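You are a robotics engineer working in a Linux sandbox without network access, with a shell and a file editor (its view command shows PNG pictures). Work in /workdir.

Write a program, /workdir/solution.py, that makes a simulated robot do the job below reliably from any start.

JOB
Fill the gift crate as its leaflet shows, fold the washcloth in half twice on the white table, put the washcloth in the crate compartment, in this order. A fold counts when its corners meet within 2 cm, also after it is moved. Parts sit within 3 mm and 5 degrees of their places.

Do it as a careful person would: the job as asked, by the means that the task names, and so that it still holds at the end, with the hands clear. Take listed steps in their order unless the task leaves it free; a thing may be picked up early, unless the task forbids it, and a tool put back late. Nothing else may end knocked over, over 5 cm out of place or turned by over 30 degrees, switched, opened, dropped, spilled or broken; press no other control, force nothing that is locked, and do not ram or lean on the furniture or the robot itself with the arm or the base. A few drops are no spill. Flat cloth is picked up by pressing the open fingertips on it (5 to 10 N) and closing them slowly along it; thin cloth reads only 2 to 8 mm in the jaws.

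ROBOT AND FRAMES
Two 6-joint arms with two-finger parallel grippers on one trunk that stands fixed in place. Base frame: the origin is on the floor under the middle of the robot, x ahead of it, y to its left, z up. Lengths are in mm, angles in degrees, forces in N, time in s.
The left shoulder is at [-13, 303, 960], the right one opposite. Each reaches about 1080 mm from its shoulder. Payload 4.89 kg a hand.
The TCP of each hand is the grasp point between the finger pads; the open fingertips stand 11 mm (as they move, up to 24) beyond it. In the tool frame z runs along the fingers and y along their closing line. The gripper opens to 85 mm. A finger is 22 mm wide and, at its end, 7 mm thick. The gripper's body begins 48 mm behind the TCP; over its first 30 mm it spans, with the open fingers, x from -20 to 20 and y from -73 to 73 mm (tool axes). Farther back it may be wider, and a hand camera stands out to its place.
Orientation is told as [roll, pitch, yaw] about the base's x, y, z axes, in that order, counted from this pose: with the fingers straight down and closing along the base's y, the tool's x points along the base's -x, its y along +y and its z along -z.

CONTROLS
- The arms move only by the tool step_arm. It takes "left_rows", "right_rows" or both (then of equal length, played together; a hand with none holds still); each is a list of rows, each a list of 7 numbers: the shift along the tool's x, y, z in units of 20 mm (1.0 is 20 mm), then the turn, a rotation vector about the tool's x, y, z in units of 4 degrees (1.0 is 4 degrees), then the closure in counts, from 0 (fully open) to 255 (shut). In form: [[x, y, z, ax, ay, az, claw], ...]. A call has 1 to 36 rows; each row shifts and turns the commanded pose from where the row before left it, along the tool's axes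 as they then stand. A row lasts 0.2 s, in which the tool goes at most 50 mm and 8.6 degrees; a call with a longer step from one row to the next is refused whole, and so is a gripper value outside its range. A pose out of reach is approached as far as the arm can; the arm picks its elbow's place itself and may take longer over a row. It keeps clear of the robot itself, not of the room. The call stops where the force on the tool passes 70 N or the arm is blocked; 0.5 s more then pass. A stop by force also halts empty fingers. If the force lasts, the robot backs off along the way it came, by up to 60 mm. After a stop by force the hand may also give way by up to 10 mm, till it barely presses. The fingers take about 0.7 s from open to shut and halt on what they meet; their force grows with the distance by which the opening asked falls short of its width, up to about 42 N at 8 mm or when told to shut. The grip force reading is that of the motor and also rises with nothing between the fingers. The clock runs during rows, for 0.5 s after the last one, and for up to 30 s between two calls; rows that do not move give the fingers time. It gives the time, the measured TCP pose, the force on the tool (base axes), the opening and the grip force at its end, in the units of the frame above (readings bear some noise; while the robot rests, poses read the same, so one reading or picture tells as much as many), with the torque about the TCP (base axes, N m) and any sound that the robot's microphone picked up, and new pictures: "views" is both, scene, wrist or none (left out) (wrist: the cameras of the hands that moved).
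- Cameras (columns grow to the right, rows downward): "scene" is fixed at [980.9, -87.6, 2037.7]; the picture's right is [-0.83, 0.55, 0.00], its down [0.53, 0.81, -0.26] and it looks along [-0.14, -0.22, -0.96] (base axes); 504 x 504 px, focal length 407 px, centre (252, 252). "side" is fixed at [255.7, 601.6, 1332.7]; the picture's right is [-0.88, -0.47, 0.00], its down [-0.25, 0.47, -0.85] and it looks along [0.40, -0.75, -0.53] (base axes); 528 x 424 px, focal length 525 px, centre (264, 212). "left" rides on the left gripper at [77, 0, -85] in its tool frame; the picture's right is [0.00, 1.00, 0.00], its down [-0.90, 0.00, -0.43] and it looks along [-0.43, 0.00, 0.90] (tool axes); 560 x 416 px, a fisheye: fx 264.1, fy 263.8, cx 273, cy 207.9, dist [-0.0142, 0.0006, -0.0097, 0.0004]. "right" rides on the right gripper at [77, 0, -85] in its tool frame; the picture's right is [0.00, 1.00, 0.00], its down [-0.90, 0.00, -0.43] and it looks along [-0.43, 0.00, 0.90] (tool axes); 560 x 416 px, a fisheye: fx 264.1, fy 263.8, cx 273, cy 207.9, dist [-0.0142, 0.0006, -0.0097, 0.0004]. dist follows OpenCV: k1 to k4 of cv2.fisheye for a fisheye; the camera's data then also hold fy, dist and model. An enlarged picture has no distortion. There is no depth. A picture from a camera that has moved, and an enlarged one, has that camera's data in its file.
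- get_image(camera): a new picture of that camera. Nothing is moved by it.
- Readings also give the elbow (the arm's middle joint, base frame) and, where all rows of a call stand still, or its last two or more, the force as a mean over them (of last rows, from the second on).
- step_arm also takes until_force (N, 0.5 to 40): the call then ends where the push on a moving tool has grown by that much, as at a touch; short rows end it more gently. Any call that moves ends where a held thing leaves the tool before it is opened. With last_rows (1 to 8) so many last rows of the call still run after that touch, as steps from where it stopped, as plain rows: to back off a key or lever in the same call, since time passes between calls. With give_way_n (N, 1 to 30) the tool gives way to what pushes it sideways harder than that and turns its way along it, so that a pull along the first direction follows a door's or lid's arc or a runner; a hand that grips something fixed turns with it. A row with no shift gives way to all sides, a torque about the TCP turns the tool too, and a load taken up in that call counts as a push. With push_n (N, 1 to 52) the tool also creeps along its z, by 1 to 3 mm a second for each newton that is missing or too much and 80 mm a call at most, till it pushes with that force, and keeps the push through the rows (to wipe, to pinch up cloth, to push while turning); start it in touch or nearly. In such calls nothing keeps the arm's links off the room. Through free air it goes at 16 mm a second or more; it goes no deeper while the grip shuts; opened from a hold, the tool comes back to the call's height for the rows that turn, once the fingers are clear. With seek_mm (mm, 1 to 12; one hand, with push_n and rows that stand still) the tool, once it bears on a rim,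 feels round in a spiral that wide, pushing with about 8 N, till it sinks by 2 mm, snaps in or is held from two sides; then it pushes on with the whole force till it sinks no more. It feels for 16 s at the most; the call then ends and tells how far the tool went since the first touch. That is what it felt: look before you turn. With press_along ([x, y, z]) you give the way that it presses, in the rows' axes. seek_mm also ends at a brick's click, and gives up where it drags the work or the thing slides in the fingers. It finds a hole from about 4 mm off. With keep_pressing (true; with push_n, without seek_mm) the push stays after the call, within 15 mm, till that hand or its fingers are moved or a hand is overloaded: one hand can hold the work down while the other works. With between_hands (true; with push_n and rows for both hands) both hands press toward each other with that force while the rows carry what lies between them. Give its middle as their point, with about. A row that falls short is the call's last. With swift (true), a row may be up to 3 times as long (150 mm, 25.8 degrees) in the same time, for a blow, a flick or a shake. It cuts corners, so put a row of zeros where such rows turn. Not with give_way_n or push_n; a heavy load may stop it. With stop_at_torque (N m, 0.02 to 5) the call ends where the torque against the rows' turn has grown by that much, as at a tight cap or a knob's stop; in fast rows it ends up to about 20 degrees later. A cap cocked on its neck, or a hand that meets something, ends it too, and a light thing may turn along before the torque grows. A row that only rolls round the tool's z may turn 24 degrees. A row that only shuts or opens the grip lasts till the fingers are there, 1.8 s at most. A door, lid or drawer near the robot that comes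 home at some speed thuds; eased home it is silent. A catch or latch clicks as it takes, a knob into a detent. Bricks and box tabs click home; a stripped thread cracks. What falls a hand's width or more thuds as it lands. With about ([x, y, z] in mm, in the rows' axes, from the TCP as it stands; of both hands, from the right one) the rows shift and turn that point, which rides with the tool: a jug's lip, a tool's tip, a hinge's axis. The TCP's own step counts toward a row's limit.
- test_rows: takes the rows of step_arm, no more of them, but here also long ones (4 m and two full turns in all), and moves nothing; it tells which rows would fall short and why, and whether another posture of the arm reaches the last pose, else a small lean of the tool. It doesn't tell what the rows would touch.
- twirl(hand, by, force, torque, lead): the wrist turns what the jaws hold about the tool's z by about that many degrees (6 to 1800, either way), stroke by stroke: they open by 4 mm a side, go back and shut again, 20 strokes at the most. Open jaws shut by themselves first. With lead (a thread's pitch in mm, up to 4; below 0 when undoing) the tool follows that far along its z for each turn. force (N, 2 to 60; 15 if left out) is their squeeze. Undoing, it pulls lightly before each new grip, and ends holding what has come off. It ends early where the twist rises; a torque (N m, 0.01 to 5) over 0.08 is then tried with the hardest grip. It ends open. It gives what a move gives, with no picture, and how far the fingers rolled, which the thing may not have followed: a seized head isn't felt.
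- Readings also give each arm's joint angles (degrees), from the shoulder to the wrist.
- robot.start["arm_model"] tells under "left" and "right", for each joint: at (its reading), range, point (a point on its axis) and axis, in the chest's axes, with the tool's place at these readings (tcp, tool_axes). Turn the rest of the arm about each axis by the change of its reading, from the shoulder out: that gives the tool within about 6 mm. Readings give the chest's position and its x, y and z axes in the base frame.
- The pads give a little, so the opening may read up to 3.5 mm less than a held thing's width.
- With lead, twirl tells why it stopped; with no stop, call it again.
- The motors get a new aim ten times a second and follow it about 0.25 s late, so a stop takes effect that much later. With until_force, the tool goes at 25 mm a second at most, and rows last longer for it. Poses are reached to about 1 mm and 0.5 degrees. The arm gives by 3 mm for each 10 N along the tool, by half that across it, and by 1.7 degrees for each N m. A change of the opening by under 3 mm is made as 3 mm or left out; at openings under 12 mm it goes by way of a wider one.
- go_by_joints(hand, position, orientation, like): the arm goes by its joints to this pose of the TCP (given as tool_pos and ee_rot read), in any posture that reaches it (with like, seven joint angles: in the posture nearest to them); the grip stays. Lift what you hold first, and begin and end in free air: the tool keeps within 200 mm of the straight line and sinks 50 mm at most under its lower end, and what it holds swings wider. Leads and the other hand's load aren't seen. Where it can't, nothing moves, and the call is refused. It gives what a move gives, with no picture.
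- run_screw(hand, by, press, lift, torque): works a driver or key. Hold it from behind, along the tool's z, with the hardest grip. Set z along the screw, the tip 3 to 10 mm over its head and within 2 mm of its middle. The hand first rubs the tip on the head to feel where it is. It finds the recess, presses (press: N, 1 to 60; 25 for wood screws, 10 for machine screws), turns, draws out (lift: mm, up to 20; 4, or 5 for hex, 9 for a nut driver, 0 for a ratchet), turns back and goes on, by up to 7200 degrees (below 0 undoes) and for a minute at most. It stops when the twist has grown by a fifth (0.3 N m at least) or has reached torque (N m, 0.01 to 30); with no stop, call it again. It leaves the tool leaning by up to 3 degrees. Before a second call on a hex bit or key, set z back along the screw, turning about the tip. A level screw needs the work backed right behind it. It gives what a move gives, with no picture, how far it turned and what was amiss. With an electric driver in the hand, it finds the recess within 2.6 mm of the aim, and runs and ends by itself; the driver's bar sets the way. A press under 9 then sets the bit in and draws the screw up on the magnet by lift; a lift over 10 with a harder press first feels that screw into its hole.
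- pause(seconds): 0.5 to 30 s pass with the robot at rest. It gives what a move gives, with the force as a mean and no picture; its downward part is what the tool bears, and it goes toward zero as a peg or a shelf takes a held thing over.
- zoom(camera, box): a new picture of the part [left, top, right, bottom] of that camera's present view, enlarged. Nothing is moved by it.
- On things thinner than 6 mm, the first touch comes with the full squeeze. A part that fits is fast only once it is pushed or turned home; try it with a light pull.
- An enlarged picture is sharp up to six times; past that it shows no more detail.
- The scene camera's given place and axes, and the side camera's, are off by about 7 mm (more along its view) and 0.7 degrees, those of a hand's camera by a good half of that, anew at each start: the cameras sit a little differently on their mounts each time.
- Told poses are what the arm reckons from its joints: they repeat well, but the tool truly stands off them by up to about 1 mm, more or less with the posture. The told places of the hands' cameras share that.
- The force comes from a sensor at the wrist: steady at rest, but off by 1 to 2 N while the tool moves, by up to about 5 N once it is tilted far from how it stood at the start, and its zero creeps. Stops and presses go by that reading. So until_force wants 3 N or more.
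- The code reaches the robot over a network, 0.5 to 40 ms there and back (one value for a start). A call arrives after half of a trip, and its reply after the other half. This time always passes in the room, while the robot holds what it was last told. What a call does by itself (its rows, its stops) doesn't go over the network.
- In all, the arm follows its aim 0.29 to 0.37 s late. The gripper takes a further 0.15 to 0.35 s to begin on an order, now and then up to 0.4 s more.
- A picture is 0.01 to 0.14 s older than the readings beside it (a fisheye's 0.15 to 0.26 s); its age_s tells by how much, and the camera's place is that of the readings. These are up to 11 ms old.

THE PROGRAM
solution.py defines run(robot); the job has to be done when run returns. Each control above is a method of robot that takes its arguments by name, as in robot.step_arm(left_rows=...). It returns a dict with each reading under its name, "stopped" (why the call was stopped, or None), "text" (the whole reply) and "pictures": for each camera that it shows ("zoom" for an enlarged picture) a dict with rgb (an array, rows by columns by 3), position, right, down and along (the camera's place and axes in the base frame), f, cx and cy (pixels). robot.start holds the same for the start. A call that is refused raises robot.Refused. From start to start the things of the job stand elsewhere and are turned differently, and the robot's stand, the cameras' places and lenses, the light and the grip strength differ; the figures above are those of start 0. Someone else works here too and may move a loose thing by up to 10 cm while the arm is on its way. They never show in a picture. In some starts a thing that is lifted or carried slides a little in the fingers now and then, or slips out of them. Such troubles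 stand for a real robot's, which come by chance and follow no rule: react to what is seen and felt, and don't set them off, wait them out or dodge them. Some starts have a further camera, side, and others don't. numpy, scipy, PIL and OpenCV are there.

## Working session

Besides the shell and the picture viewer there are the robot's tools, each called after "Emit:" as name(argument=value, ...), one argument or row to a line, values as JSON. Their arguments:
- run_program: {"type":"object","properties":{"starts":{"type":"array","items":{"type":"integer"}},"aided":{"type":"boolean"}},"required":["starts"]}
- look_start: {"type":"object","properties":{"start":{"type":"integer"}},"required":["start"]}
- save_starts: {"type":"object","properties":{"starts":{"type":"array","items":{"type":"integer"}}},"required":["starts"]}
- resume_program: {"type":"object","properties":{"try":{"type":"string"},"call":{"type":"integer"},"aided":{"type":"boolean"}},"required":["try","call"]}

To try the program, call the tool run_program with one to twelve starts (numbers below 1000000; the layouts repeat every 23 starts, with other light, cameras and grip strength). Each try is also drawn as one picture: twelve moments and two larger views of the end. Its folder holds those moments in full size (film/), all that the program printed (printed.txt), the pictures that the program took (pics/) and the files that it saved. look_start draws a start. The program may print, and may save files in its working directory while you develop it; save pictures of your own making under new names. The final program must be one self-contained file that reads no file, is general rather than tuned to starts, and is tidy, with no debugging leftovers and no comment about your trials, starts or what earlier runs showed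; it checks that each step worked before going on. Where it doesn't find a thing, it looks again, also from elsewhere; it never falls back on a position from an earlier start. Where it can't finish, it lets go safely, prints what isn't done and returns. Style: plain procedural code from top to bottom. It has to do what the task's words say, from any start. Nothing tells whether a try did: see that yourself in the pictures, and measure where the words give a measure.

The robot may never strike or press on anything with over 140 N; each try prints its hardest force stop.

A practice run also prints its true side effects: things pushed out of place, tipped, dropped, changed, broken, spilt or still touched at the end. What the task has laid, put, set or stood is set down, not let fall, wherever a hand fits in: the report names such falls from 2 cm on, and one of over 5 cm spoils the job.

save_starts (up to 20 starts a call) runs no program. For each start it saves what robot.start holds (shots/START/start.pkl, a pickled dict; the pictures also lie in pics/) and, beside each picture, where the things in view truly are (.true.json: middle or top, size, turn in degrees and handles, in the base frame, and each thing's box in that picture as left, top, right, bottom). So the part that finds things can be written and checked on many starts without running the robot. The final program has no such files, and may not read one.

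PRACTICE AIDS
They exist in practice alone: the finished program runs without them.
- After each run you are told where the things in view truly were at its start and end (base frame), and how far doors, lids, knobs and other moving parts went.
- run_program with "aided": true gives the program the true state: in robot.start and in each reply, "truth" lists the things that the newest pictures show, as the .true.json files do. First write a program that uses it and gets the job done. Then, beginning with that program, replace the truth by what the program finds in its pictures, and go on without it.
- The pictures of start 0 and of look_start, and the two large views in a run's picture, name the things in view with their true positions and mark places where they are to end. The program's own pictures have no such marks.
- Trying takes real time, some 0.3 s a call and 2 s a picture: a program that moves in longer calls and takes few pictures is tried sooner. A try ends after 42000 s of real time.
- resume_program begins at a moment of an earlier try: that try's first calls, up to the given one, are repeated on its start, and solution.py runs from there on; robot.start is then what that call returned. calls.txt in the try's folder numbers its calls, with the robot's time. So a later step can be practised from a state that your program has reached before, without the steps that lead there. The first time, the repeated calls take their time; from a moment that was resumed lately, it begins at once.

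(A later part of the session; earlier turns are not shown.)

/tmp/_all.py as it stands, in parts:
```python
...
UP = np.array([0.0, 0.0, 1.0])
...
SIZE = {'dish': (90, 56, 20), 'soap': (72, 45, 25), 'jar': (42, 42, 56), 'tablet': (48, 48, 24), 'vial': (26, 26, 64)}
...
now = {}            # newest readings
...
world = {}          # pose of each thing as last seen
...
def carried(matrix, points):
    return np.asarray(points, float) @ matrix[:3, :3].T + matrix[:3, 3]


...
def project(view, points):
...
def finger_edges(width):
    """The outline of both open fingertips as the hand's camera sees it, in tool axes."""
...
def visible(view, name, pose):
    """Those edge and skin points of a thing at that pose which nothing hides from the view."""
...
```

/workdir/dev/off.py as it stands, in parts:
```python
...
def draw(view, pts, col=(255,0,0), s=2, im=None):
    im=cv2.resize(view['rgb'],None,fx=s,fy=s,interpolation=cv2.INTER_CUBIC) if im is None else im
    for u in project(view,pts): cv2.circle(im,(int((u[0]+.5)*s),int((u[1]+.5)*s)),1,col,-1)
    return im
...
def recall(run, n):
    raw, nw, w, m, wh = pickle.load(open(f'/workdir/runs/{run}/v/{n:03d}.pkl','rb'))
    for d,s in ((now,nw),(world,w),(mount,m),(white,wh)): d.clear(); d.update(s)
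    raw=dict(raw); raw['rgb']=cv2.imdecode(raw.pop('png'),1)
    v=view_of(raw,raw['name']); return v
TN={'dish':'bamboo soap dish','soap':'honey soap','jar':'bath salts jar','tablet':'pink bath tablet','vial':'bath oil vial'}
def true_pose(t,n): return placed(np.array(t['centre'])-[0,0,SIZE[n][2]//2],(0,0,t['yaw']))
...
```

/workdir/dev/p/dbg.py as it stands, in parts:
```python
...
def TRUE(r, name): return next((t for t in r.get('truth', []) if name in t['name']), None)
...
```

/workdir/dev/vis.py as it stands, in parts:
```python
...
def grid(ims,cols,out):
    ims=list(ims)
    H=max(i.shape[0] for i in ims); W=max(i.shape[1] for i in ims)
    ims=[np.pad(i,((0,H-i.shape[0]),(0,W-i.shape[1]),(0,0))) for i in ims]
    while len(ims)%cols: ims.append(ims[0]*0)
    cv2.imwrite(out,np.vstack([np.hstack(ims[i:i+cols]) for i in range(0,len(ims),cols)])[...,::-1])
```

```bash
cd /workdir/runs; cat > /workdir/dev/sh.sh <<'E'
#!/bin/bash
# sh.sh run from-pattern n [exclude]
sed 's/np.float64//g' /workdir/runs/$1/log.txt | awk "/$2/{f=1} f" | grep -vE "${4:-move \[|look|track crate|grip }" | head -${3:-20} | cut -c1-${5:-175}
E
chmod +x /workdir/dev/sh.sh; grep -h '!!' 012_*/log.txt | sed 's/.*!!/!!/' | cut -c1-100 | sort | uniq -c; for a in "1 tablet" "3 jar" "4 jar" "11 vial"; do set -- $a; echo "== $a"; /workdir/dev/sh.sh 012_start$1 "grasp $2" 15; done
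```

```text
      1 !!stopped in row 12 (right hand): the held thing left the tool; the commanded pose is now the measur
      1 !!stopped in row 5 (right hand): the held thing left the tool; the commanded pose is now the measure
== 1 tablet
152.2 grasp tablet 3.611256415400092 ((225, 30, (8.850748696710669), (2.5605077186894243)),)
156.0 close tablet [ 743.1 -727.1  740. ] 97.7 q 0.69 ERR [-0.9  0.9  0. ]  tilt 0
163.9 hold tablet shift [-2.5  1.4] q 0.64 | 3dof [-1.  -0.9] 1.4 q 0.78 ERR [ 1.6 -1.2  0. ]  tilt 0 TRUE in tool [ 1.7  0.1 23.1] tilt 0
168.1 hold tablet shift [-2.5  1.4] q 0.61 | 3dof [-2.5  0.5] 0.9 q 0.60 ERR [ 2.2 -0.  -0. ]  tilt 1 TRUE in tool [ 1.9  0.1 23. ] tilt 1
170.3 hold tablet shift [-0.4  0.2] q 0.61 | 3dof [-2.   2.3] -2.4 q 0.74 ERR [ 2.   0.2 -0.4]  tilt 1 TRUE in tool [ 1.2 -0.1 22.9] tilt 1
175.2 lowered, above 6.4
176.0 hold tablet shift [-0.6  0.3] q 0.65 | 3dof [-0.9  0.9] 0.2 q 0.65 ERR [ 2.5 -0.1 -0.9]  tilt 2 TRUE in tool [ 0.7  0.2 22.6] tilt 2
180.2 lowered, above 6.3
181.0 hold tablet shift [-0.6  0.4] q 0.57 | 3dof [-1.1  1.7] 0.1 q 0.65 ERR [ 2.9 -0.4 -0.2]  tilt 2 TRUE in tool [ 0.8  0.6 23.3] tilt 2
186.7 lowered, above 6.4
187.7 hold tablet shift [ 0.3 -0.2] q 0.70 | 3dof [ 2.6 -3.5] 3.5 q 0.70 ERR [ 3.1  0.3 -0.5]  tilt 2 TRUE in tool [ 1.2 -0.1 22.8] tilt 2
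192.0 lowered, above 6.5
192.9 hold tablet shift [ 0.8 -0.4] q 0.56 | 3dof [ 2.4 -2.6] 3.6 q 0.64 ERR [ 2.8 -0.1  0. ]  tilt 3 TRUE in tool [ 2.   0.3 23. ] tilt 3
198.7 lowered, above 6.5
199.5 hold tablet shift [-0.2  0.1] q 0.56 | 3dof [ 2.3 -3.1] 4.0 q 0.72 ERR [ 2.3  0.1 -0.5]  tilt 3 TRUE in tool [ 1.1  0.1 22.8] tilt 3
== 3 jar
114.5 grasp jar 13.793435613760867 ((300, 0, (8.99409300336948), (8.999342610391384)),)
118.1 close jar [ 702.6 -284.7  740. ] 61.5 q 0.71 ERR [1.6 0.3 0. ]  tilt 0
125.8 hold jar shift [-1.1  0. ] q 0.63 | 3dof [-0.7 -1.3] -0.5 q 0.77 ERR [ 2.5  0.7 -0.3]  tilt 0 TRUE in tool [ 1.4 -0.7 18.3] tilt 0
135.9 spot jar right [ 925.9 -332.3  740. ] -163.8 full 0.74 q 0.36
139.3 spot jar right [ 920. -338.  740.] -137.2 full 0.48 q 0.36
143.2 spot jar right [ 927.1 -332.5  740. ] 125.7 full 0.85 q 0.42
143.2 grasp jar 12.576411964315827 ((240, 0, (7.777069353924444), (8.999342610391384)),)
147.2 close jar [ 922.  -335.4  740. ] 125.7 q 0.29 ERR [ -5.    2.6 -10. ]  tilt 78
147.2 spot jar right [ 921. -337.  740.] -135.8 full 0.44 q 0.23
150.4 spot jar right [ 933.5 -324.3  740. ] -163.5 full 0.73 q 0.35
153.8 spot jar right [ 924.5 -334.3  740. ] -137.7 full 0.45 q 0.34
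157.8 spot jar right [ 932.2 -337.5  740. ] 125.9 full 0.85 q 0.45
157.8 grasp jar 12.575550998913918 ((240, 0, (7.776208388522533), (8.999342610391384)),)
162.7 close jar [ 925.4 -339.1  740. ] 125.9 q 0.24 ERR [ -1.6  -1.1 -10. ]  tilt 78
162.7 spot jar right [ 924.9 -339.   740. ] 47.1 full 0.44 q 0.20
== 4 jar
261.9 grasp jar 9.064712373881125 ((210, 45, (8.766634890253446), (8.998077483627677)),)
267.2 close jar [ 692.4 -531.8  740. ] 91.7 q 0.53 ERR [-1.6  0.2  0. ]  tilt 0
274.2 hold jar shift [-1.5  1.5] q 0.67 | 3dof [-1.5  0.8] -0.6 q 0.83 ERR [ 0.4 -0.7  0.5]  tilt 0 TRUE in tool [ 6.5  0.  17. ] tilt 0
279.2 hold jar shift [ 0. -0.] q 0.74 | 3dof [-0.3  0. ] -1.1 q 0.86 ERR [-0.9  1.2 -0.3]  tilt 0 TRUE in tool [ 6.3 -1.2 16.1] tilt 0
281.9 hold jar shift [-0.6  0.6] q 0.47 | 3dof [ 0.4 -1.5] -0.7 q 0.68 ERR [ 0.1  0.2 -0.1]  tilt 1 TRUE in tool [ 6.5 -0.2 16.1] tilt 1
287.8 lowered, above 6.9
288.6 hold jar shift [-1.9  1.9] q 0.44 | 3dof [ 0.6 -1.7] -1.0 q 0.64 ERR [ 2.6  0.4 -0.2]  tilt 1 TRUE in tool [ 6.3 -0.2 16.2] tilt 1
295.3 lowered, above 6.9
296.2 hold jar shift [ 0.2 -0.2] q 0.50 | 3dof [ 3.6 -4.9] -0.3 q 0.81 ERR [ 2.9  0.5 -0.3]  tilt 0 TRUE in tool [ 6.6 -0.4 15.7] tilt 0
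302.8 lowered, above 7.0
303.6 hold jar shift [ 1.8 -1.8] q 0.43 | 3dof [ 3.9 -4.8] -0.3 q 0.78 ERR [-0.9  0.8 -0.4]  tilt 0 TRUE in tool [ 5.6 -0.7 16.6] tilt 0
310.8 lowered, above 7.1
311.6 hold jar shift [-1.6  1.6] q 0.49 | 3dof [ 2.2 -3.5] 0.1 q 0.74 ERR [ 2.6  0.4 -0.5]  tilt 0 TRUE in tool [ 6.5 -0.3 15.6] tilt 0
315.8 lowered, above 6.9
316.6 hold jar shift [ 0.8 -0.8] q 0.43 | 3dof [ 3.8 -4.5] 0.4 q 0.68 ERR [ 0.6  0.2 -0.3]  tilt 0 TRUE in tool [ 5.9 -0.1 16.4] tilt 0
== 11 vial
164.0 grasp vial 11.873645245831876 ((180, 30, (8.7732594826121), (8.700385763219774)),)
169.2 close vial [ 719.7 -634.9  740. ] 123.3 q 0.62 ERR [-0.3 -0.9  0. ]  tilt 0
177.4 hold vial shift [-0.6  0.4] q 0.73 | 3dof [-0.2  0.2] 0.6 q 0.69 ERR [ 1.2 -1.6  0.2]  tilt 0 TRUE in tool [ 3.7 -0.3 14. ] tilt 0
181.2 hold vial shift [-0.4  0.2] q 0.49 | 3dof [-0.   2.8] 9.4 q 0.57 ERR [ 1.  -1.3  0. ]  tilt 1 TRUE in tool [ 3.5 -0.6 13.9] tilt 1
183.6 hold vial shift [-0.3  0.2] q 0.57 | 3dof [-4.4  3.8] -0.1 q 0.61 ERR [ 0.5 -2.1  0.1]  tilt 0 TRUE in tool [ 3.7 -0.  13.9] tilt 0
190.4 lowered, above 7.4
191.3 hold vial shift [-0.1  0.1] q 0.71 | 3dof [-0.1  0.1] 0.2 q 0.66 ERR [ 0.1 -1.9  0.6]  tilt 0 TRUE in tool [ 3.6  0.3 14.5] tilt 0
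198.1 lowered, above 7.2
198.9 hold vial shift [ 2.1 -1.2] q 0.53 | 3dof [-3.3  3.3] 0.1 q 0.65 ERR [-0.3  0.4  0.2]  tilt 0 TRUE in tool [ 3.4  0.1 14.1] tilt 0
204.0 lowered, above 7.4
205.1 hold vial shift [-1.6  1. ] q 0.58 | 3dof [-5.9  4.5] -0.1 q 0.61 ERR [ 0.  -1.7 -0.2]  tilt 0 TRUE in tool [ 3.5  0.3 13.7] tilt 0
209.2 lowered, above 7.1
210.0 hold vial shift [-0.8  0.5] q 0.68 | 3dof [-5.6  4.5] -0.2 q 0.64 ERR [ 0.1 -2.4  0.1]  tilt 0 TRUE in tool [ 3.4  0.4 14.1] tilt 0
216.8 lowered, above 7.2
217.7 hold vial shift [ 0.5 -0.3] q 0.55 | 3dof [-3.9  3.5] 0.4 q 0.60 ERR [ 0.4 -2.  -0.1]  tilt 1 TRUE in tool [ 3.5  0.1 13.8] tilt 1
```

```bash
cd /workdir/dev; grep -H "left the tool" ../runs/012_*/log.txt | cut -c1-220; cat > /tmp/t.py <<'E'
exec(open('/workdir/dev/off.py').read())
def looks(run,key):
    L=open(f'/workdir/runs/{run}/log.txt').read().split('\n')
    return [int([x for x in L[:i] if ' look ' in x][-1].split()[2]) for i,l in enumerate(L) if key in l]
ims=[]
for k,n,js in ((1,'tablet',(0,2)),(4,'jar',(2,3)),(11,'vial',(0,2))):
    run=f'012_start{k}'; ns=looks(run,'hold '+n)
    if k==4: ns=ns[-11:]
    for j in js:
        v=recall(run,ns[j]); t=[t for t in now['truth'] if t['name']==TN[n]][0]; P=true_pose(t,n); world.pop(n,0)
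        e,s=visible(v,n,P); im=draw(v,carried(P,e[:,:3]),s=3); im=draw(v,carried(v['tool'],finger_edges(v['width'])[:,:3]),(0,255,0),s=3,im=im)
        u=(project(v,P[:3,3]+UP*SIZE[n][2]/2)*3).astype(int); ims.append(im[max(0,u[1]-270):u[1]+270,u[0]-270:u[0]+270])
grid(ims,3,'/tmp/a.png')
E
python3 /tmp/t.py
```

```text
../runs/012_start1/log.txt:72.2 move [('r', [834.0, -540.5, 818.6, -89.5, 0.0, 0.0], [-93.9, 111.6, 0.9, 4.3, -0.2, -0.5], [0.1, -0.3, 0.2], [0.05, 0.04, -0.02], 36.7)] stopped in row 5 (right hand): the held thing left 
../runs/012_start3/log.txt:130.5 move [('r', [922.2, -326.0, 852.6, 0.2, 0.0, 0.0], [0.4, 0.6, 0.1, 0.2, 0.0, -0.2], [-0.5, 0.0, 0.0], [-0.01, -0.08, 0.01], 30.9)] stopped in row 12 (right hand): the held thing left the 
```

View /tmp/a.png

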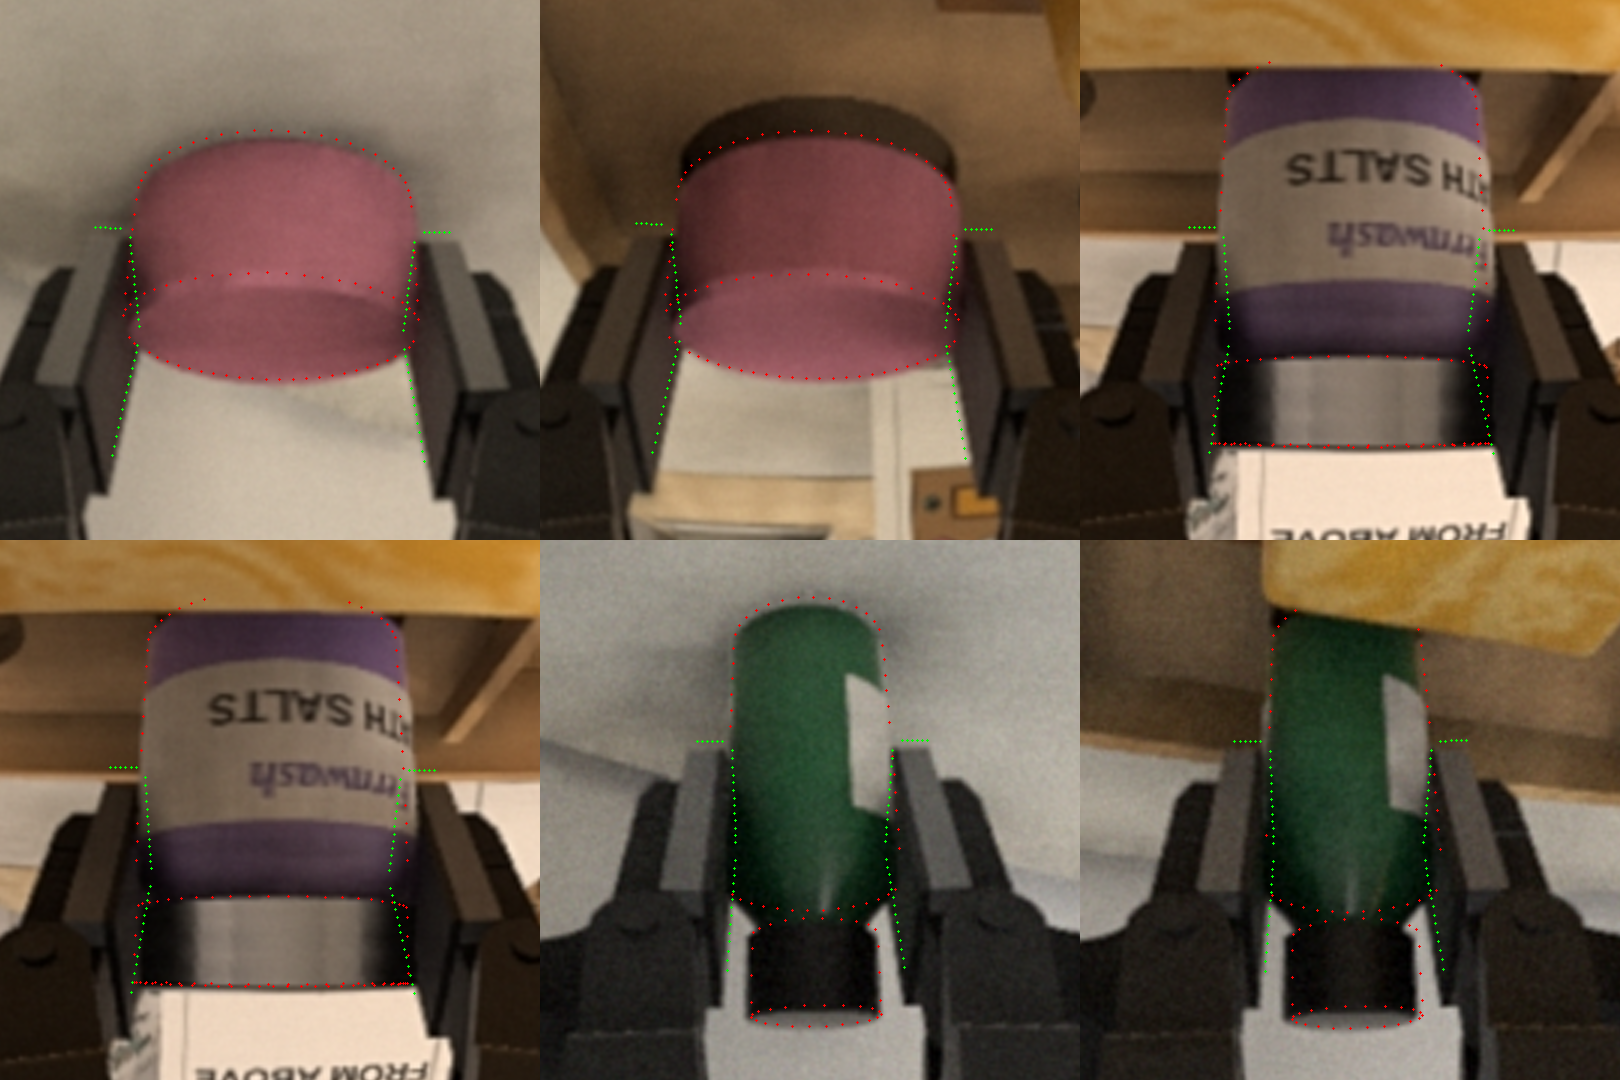

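```bash
cd /workdir/runs; /workdir/dev/sh.sh 012_start4 "^281.9 hold" 16 "look|track|hold" 200 | sed "s/move \[('r', \[[^]]*\], //"; for k in 0 1 2 3 4 5 6 7 8 9 10 11; do echo -n "$k: "; grep -E "lowered|grasp .* \(\(|DRAG" 012_start$k/log.txt | sed 's/np.float64//g' | awk '/grasp/{printf " | %s%s", substr($3,1,1), $6} /lowered/{printf " %s", $4} /DRAG/{printf " DRAG"}' | cut -c1-260; echo; done; grep -h "hold " 012_start*/log.txt | awk '{print}' | sed 's/.*hold \([a-z]*\).*TRUE in tool/\1/' | grep -c .
```

```text
284.0 [0.3, 0.2, 0.8, -0.3, 0.1, -0.3], [-0.6, 0.0, 1.3], [0.0, 0.17, -0.06], 41.8)]   
284.9 [0.5, 0.1, -0.5, 0.2, 0.1, 0.2], [-0.4, -0.6, 0.8], [0.06, 0.13, -0.01], 41.8)]   
285.7 [-0.3, 0.1, -0.0, 0.2, 0.1, 0.2], [-0.4, 0.0, 1.4], [-0.01, 0.19, -0.07], 41.8)]   
287.8 [-0.1, 0.2, 8.9, 0.2, -0.4, 0.1], [-0.2, -1.2, 2.6], [0.12, 0.2, 0.03], 41.8)] stopped in row 8 (right hand): the force on the tool changed b
287.8 lowered, above 6.9
288.6 [0.1, -0.8, -0.1, -0.2, 0.1, -0.4], [-1.6, 0.3, 1.2], [-0.04, 0.08, -0.13], 41.8)]   
290.7 [0.4, -0.2, 0.1, 0.1, 0.0, 0.2], [-1.7, -0.7, 1.6], [0.08, 0.1, -0.01], 41.8)]   
291.6 [-0.5, 0.9, -0.3, 0.1, 0.0, 0.2], [-0.8, -0.1, 1.6], [0.0, 0.16, -0.07], 41.8)]   
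292.4 [0.6, -0.2, 0.6, -0.4, 0.0, -0.3], [-0.7, 0.1, 1.9], [-0.02, 0.21, -0.09], 41.8)]   
293.2 [-0.4, -0.2, -0.1, 0.1, 0.0, 0.2], [-0.6, -0.3, 1.5], [0.03, 0.19, -0.05], 41.8)]   
295.3 [-0.0, -0.2, 8.9, 0.1, 0.0, 0.2], [-0.2, -0.5, 2.7], [0.02, 0.18, -0.01], 41.8)] stopped in row 8 (right hand): the force on the tool changed
295.3 lowered, above 6.9
296.2 [0.1, -0.2, -0.3, 0.1, 0.0, -0.3], [-0.8, -0.8, 0.5], [0.08, 0.06, -0.02], 41.8)]   
298.2 [-0.1, 0.3, 0.6, -0.1, 0.0, 0.2], [-0.2, 0.3, 0.5], [-0.04, 0.13, -0.11], 41.8)]   
299.1 [0.1, -0.9, 0.1, -0.1, 0.0, 0.2], [-1.1, -0.5, 0.9], [0.04, 0.07, -0.03], 41.8)]   
299.9 [-0.1, 0.4, -0.2, -0.1, 0.0, -0.3], [-0.9, -0.7, 0.7], [0.05, 0.07, -0.02], 41.8)]   
0:  | d0, 6.4 5.8 6.3 6.1 6.7 0.0 | s-30, DRAG DRAG DRAG DRAG | s15, | s30, 5.3 5.0 -0.4 | j0, 0.6 | t30, 6.4 6.3 0.4 | v0, | v0, | v0, | v0, -0.8 | v0, | v0, | v0, | v0, | v0, | v0, | v0,

1:  | d0, 1.5 | s0, | s0, 0.7 | j30, | j30, 0.6 | t30, 6.4 6.3 6.4 6.5 6.5 6.1 5.9 6.6

2:  | d0, 0.1 | s0, 1.0 | j0, 0.5 | t15, | t30, 5.9 0.5 | v-15, 0.3

3:  | d0, 11.8 10.9 11.8 11.4 6.4 -0.4 | s0, 0.8 | j0, | j0, | j0, | j0, | j0, | j0, | j0, | j0, | j0,

4:  | d0, 5.4 0.3 | s0, 0.6 | s0, 7.1 6.0 7.8 6.0 7.3 6.4 8.2 8.3 | s0, 4.8 5.0 5.2 8.6 8.8 9.3 4.7 9.7 | j45, 6.9 6.9 7.0 7.1 6.9 7.0 6.8 7.0 | j15,

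5:  | d0, 6.2 0.4 | s0, 3.9 0.4 | j15, 5.9 6.1 0.3 | t30, 5.1 5.1 7.1 0.4 | v15, 7.7 0.7

6:  | d0, 0.7 | s0, -0.2 | j30, 6.1 7.1 6.2 7.1 7.2 7.0 0.1 | t-30, -0.4 | v15, 6.1 5.9 6.1 6.0 6.1 6.0 4.5 6.2 DRAG

7:  | d0, -0.3 | s0, 0.6 | j0, -0.3 | t30, 6.4 6.4 5.6 6.4 6.2 5.7 4.4 6.6

8:  | d0, 0.1 | s30, 12.2 12.3 11.7 11.5 11.8 4.0 6.9 5.4 | j0, 0.8 | t0, -0.1 | v0, 0.2

9:  | d0, -0.2 | s0, 0.7 | j30, 6.7 6.7 5.6 6.7 6.5 6.6 5.2 6.5 | t30, 6.3 0.2 | v15, -0.4

10:  | d0, 0.5 | s0, 0.9 | j-45, -0.1 | t15, 4.6 4.5 2.8 | v0, -0.2

11:  | d0, 0.9 | s0, -0.1 | j0, 0.0 | t0, -0.1 | v30, 7.4 7.2 7.4 7.1 7.2 7.2 6.1 7.2

265
```

```bash
cd /workdir/dev; cat > /tmp/t2.py <<'E'
import re,glob,numpy as np
for k in range(12):
    ref=None
    for l in open(f'/workdir/runs/012_start{k}/log.txt'):
        if ' grip ' in l: ref=None; told=False
        m=re.search(r'^([\d.]+) hold (\w+).*TRUE in tool \[(.*?)\] tilt (\d+)',l)
        if m:
            p=np.array(m[3].split(),float)
            if ref is None: ref=p
            elif (np.linalg.norm(p-ref)>2.6 or int(m[4])>3) and not told: print(k,m[1],m[2],(p-ref).round(1),m[4]); told=True
E
python3 /tmp/t2.py; ./sh.sh 012_start1 "grasp soap" 9 "look|track" 210;  ./sh.sh 012_start4 "grasp soap" 60 "move|look|track|grip|seat view" 130 | head -24
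```

```text
0 345.5 vial [-0.2  0.  -0.5] 4
3 32.6 dish [0.4 0.1 4.5] 0
4 198.5 soap [-0.9  1.   0.5] 5
5 183.5 tablet [-0.4  0.1  0.2] 4
7 191.7 tablet [ 0.4 -0.2  0. ] 4
8 78.2 soap [0.4 0.1 0.7] 13
10 180.7 tablet [ 0.3 -0.9 -0.4] 5
53.2 grasp soap 8.534357730375838 ((180, 0, (8.66733501383442), (4.367022716541419)),)
59.3 move [('r', [702.4, -384.9, 818.6, -83.2, 0.0, 0.0], [0.2, 0.1, 0.5, -0.0, 0.1, -0.3], [0.1, 0.1, 0.3], [-0.02, 0.03, -0.02], 61.3)]   
59.3 close soap [ 702.7 -385.8  740. ] 96.7 q 0.77 ERR [-0.3  0.2  0.5] -0.3 tilt 0
61.3 move [('r', [702.7, -385.8, 819.1, -83.3, 0.0, 0.0], [-0.1, -0.2, -0.4, 0.1, 0.0, 0.2], [0.0, 0.5, 0.4], [-0.07, -0.01, -0.01], 61.3)]   
63.9 move [('r', [702.7, -385.8, 770.6, -83.3, 0.0, 0.0], [-0.4, -1.1, 0.2, 0.1, 0.0, 0.2], [-0.3, 0.1, 0.3], [0.0, -0.03, -0.01], 61.3)]   
64.7 move [('r', [702.7, -385.8, 770.6, -83.3, 0.0, 0.0], [0.6, 0.0, 0.4, -0.4, 0.1, -0.3], [-0.1, -0.1, 0.1], [0.02, -0.01, -0.01], 61.3)]   
65.5 move [('r', [702.7, -385.8, 770.6, -83.3, 0.0, 0.0], [-0.3, 0.0, -0.8, 0.1, 0.0, 0.2], [-0.1, -0.1, 0.3], [0.01, -0.01, -0.01], 61.3)]   
66.3 move [('r', [702.7, -385.8, 770.6, -83.3, 0.0, 0.0], [-0.5, 0.2, 0.5, 0.1, 0.0, 0.2], [-0.2, -0.2, 0.3], [0.01, -0.03, -0.01], 61.3)]   
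67.2 move [('r', [702.7, -385.8, 770.6, -83.3, 0.0, 0.0], [0.7, 0.1, 0.3, -0.3, -0.4, -0.4], [-0.2, -0.3, -0.1], [0.06, -0.04, -0.01], 61.3)]   
64.4 grasp soap 8.628479141146313 ((180, 0, (8.758656846103474), (4.369822295042839)),)
69.6 close soap [ 705.7 -218.1  740. ] 119.4 q 0.72 ERR [-1.3 -0.1  0.5] 0.4 tilt 0
77.0 hold soap shift [0.5 0. ] q 0.71 | 3dof [-0.3  1. ] -0.9 q 0.76 ERR [-0.9  0.1  0.2] -0.3 tilt 0 TRUE in tool [ 0.   0.7 18.3
80.8 hold soap shift [0.1 0. ] q 0.47 | 3dof [-0.9  2. ] -1.9 q 0.63 ERR [-0.6  1.   1.7] 0.4 tilt 1 TRUE in tool [-0.9  0.6 19.8]
82.9 hold soap shift [-0.1  0. ] q 0.75 | 3dof [-0.6  0.7] -1.0 q 0.79 ERR [-1.1  0.8  0.5] -0.0 tilt 1 TRUE in tool [-0.8  1.  18
90.8 lowered, above 0.6
100.3 SEATED? soap [1.3 0.6 2.8 0.4] true-seat ERR [-2.5 -0.7  0.5] 0.2 tilt 0
100.3 grasp soap 8.516559165509666 ((180, 0, (8.646559862520563), (4.369999302989102)),)
106.3 close soap [ 834.  -338.   768.8] 91.6 q 0.96 ERR [-1.   2.   3.3] 0.6 tilt 0
116.5 hold soap shift [ 0.9 -0. ] q 0.43 | 3dof [-3.1  3.8] -0.7 q 0.72 ERR [-0.3  2.9  2.5] 0.3 tilt 0 TRUE in tool [-2.   0.2 20
118.8 hold soap shift [0.6 0. ] q 0.42 | 3dof [-2.6  3.1] -0.8 q 0.81 ERR [-0.4  3.   2.4] 0.3 tilt 1 TRUE in tool [-2.4  0.3 20.5
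120.9 hold soap shift [-1.3 -0. ] q 0.47 | 3dof [-3.5  2.9] -1.0 q 0.79 ERR [-0.3  1.9  2.5] 0.3 tilt 1 TRUE in tool [-2.5  0.3 20
124.7 lowered, above 7.1
125.6 hold soap shift [0.7 0. ] q 0.44 | 3dof [-1.6  3.1] -1.1 q 0.81 ERR [-1.2  1.7  2.6] 0.3 tilt 1 TRUE in tool [-1.8  1.1 20.7
131.3 lowered, above 6.0
132.1 hold soap shift [-0.3 -0. ] q 0.48 | 3dof [-2.3  2.7] -0.8 q 0.78 ERR [-1.3  1.9  2.9] 0.3 tilt 1 TRUE in tool [-2.2  1.2 21
138.7 lowered, above 7.8
139.5 hold soap shift [0.2 0. ] q 0.41 | 3dof [-2.6  3. ] -1.3 q 0.81 ERR [-0.5  1.9  2.1] 0.1 tilt 0 TRUE in tool [-2.   0.4 20.2
144.4 lowered, above 6.0
145.3 hold soap shift [0. 0.] q 0.39 | 3dof [-2.2  3. ] -0.9 q 0.83 ERR [-0.3  1.4  2.9] -0.3 tilt 1 TRUE in tool [-1.5  0.3 21. ]
151.9 lowered, above 7.3
152.7 hold soap shift [-0.3  0. ] q 0.45 | 3dof [-2.1  2.6] -0.5 q 0.80 ERR [-0.5  2.   2.8] 0.1 tilt 1 TRUE in tool [-2.3  0.4 20
156.8 lowered, above 6.4
157.7 hold soap shift [-0.1 -0. ] q 0.52 | 3dof [-2.4  2.8] -1.0 q 0.81 ERR [-0.2  2.   2.7] 0.1 tilt 1 TRUE in tool [-2.4  0.2 20
```

```bash
cd /workdir/runs; for n in dish soap jar tablet vial; do echo -n "$n: "; grep -h "SEATED? $n" 012_*/log.txt | sed 's/.*SEATED? [a-z]* \[\([^]]*\)\].*tilt \([0-9]*\).*/\1 t\2/' | awk '{printf "%s/%s ", $3, $NF}'; echo; done; /workdir/dev/sh.sh 012_start8 "grasp soap" 7 "" 150;  /workdir/dev/sh.sh 012_start0 "grasp soap" 16 "" 150; /workdir/dev/sh.sh 012_start0 "grasp vial" 16 "" 150
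```

```text
dish: 0.2/t0 0.2/t0 0.3/t0 0.1/t0 0.2/t0 0.3/t0 0.4/t0 0.5/t0 0.2/t0 0.1/t0 0.1/t0 0.1/t0 
soap: 1.5/t0 1.2/t0 0.9/t0 0.5/t0 0.3/t0 1.2/t0 2.8/t0 5.5/t5 0.7/t0 1.1/t0 0.4/t0 0.9/t0 0.4/t0 0.1/t0 
jar: 1.4/t0 1.9/t0 1./t0 1.2/t0 0.9/t0 1.7/t0 1./t0 1./t0 1./t0 0.6/t0 
tablet: -0.5/t0 -0.4/t0 -0.7/t0 -0.5/t0 -0.8/t0 -0.6/t0 -0.9/t0 -0.5/t0 
vial: 0.9/t0 0.6/t0 1.2/t0 0.6/t0 0.1/t0 
55.2 grasp soap 5.391352195743005 ((180, 30, (8.690081386092357), (4.201270809650648)),)
61.1 close soap [ 775.9 -636.3  740. ] 102.5 q 0.96 ERR [ 0.9 -1.3  0.5] -0.5 tilt 0
71.8 hold soap shift [-0.6  0.3] q 0.54 | 3dof [ 2.9 -2.7] 0.3 q 0.67 ERR [ 0.8 -1.8  0. ] -0.3 tilt 0 TRUE in tool [ 3.3 -0.3 22.1] tilt 0
75.9 hold soap shift [-1.5  0.9] q 0.33 | 3dof [6.3 0.1] -12.9 q 0.53 ERR [ 0.3 -2.2 -0.3] 0.3 tilt 1 TRUE in tool [ 2.5 -0.3 22.2] tilt 1
78.2 hold soap shift [ 0.8 -0.2] q 0.43 | 3dof [-7.8  1.9] 11.5 q 0.66 ERR [ 0.3  8.3 -1.1] -0.3 tilt 13 TRUE in tool [ 3.7 -0.2 22.8] tilt 13
82.6 lowered, above 12.2
83.5 hold soap shift [-0.9  0.3] q 0.41 | 3dof [-4.4 -3.5] 12.7 q 0.69 ERR [ 0.   7.7 -1.6] 0.2 tilt 13 TRUE in tool [ 3.2 -0.  22.5] tilt 13
84.6 grasp soap 3.171736757868957 ((270, -30, (8.770180426923236), (4.601556330945721)),)
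88.5 close soap [ 867.4 -719.5  740. ] 156.3 q 0.17 ERR [-37.6  16.5   0.5] 7.3 tilt 0
88.5 spot soap right [ 907.5 -733.8  740. ] 149.7 full 0.53 q 0.94
88.5 grasp soap -inf ()
88.5 grasp soap -inf ()
88.5 DRAG soap [31.8 31.8  0. ] [ 901.5 -723.4  788.8  -60.     0.    30. ]
107.4 spot soap right [ 939.5 -706.1  740. ] 149.7 full 0.69 q 0.83
107.4 grasp soap -inf ()
107.4 grasp soap -inf ()
107.4 DRAG soap [-45.   0.   0.] [ 931.  -697.7  788.8  -45.     0.    30. ]
118.9 spot soap right [ 872.2 -691.4  740. ] 133.5 full 0.19 q 0.31
122.4 spot soap right [ 894.5 -705.8  740. ] 149.9 full 0.69 q 0.93
122.4 grasp soap -inf ()
122.4 grasp soap -inf ()
122.4 DRAG soap [45.  0.  0.] [ 884.1 -699.8  788.8  -30.     0.    30. ]
137.8 spot soap right [ 939.4 -703.2  740. ] 149.5 full 0.69 q 0.90
285.9 grasp vial 15.085921390944593 ((150, 0, (8.98447604984345), (8.701445341101143)),)
289.6 close vial [ 709.6 -473.8  740. ] -153.9 q 0.83 ERR [1.6 0.2 0. ]  tilt 0
299.6 hold vial shift [-1.3  0. ] q 0.61 | 3dof [-1.4 -0.4] -0.6 q 0.63 ERR [ 2.8 -0.3 -0.8]  tilt 0 TRUE in tool [ 1.4  0.1 14.3] tilt 0
304.4 hold vial shift [-0.2 -0. ] q 0.31 | 3dof [-3.1  2.7] -0.2 q 0.29 ERR [ 0.5 -2.4 -0.6]  tilt 0 TRUE in tool [ 2.3  0.2 14.5] tilt 0
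310.9 spot vial right [ 848.5 -620.5  740. ] 141.9 full 0.85 q 0.80
310.9 grasp vial 11.244014035532336 ((300, 0, (5.1425686944311915), (8.701445341101143)),)
315.6 close vial [ 835.  -608.7  740. ] 141.9 q 0.41 ERR [  1.    6.3 -12. ]  tilt 0
315.6 spot vial right [ 833.3 -607.7  740. ] 172.1 full 0.52 q 0.38
320.1 spot vial right [ 848.7 -620.8  740. ] 149.3 full 0.84 q 0.71
320.1 grasp vial 11.214272984718443 ((300, 0, (5.1128276436173), (8.701445341101143)),)
324.9 close vial [ 834.6 -607.   740. ] 149.3 q 0.38 ERR [  0.6   8.  -12. ]  tilt 0
324.9 spot vial right [ 832.7 -608.5  740. ] -177.4 full 0.58 q 0.45
324.9 grasp vial 11.221819587756912 ((90, 0, (5.120374246655768), (8.701445341101143)),)
332.5 close vial [ 835.7 -622.9  740. ] -177.4 q 0.50 ERR [  1.7  -7.9 -12. ]  tilt 0
340.3 hold vial shift [-5.3  0. ] q 0.38 | 3dof [  4.9 -10.8] -0.0 q 0.36 ERR [  0.8 -13.1 -12. ]  tilt 0 TRUE in tool [ 7.8 -0.2  3.1] tilt 0
343.0 hold vial shift [-5.6 -0. ] q 0.34 | 3dof [ 1.  -3.3] 3.7 q 0.51 ERR [  3.8 -12.1 -12.3]  tilt 0 TRUE in tool [ 7.2 -0.4  2.8] tilt 0
```

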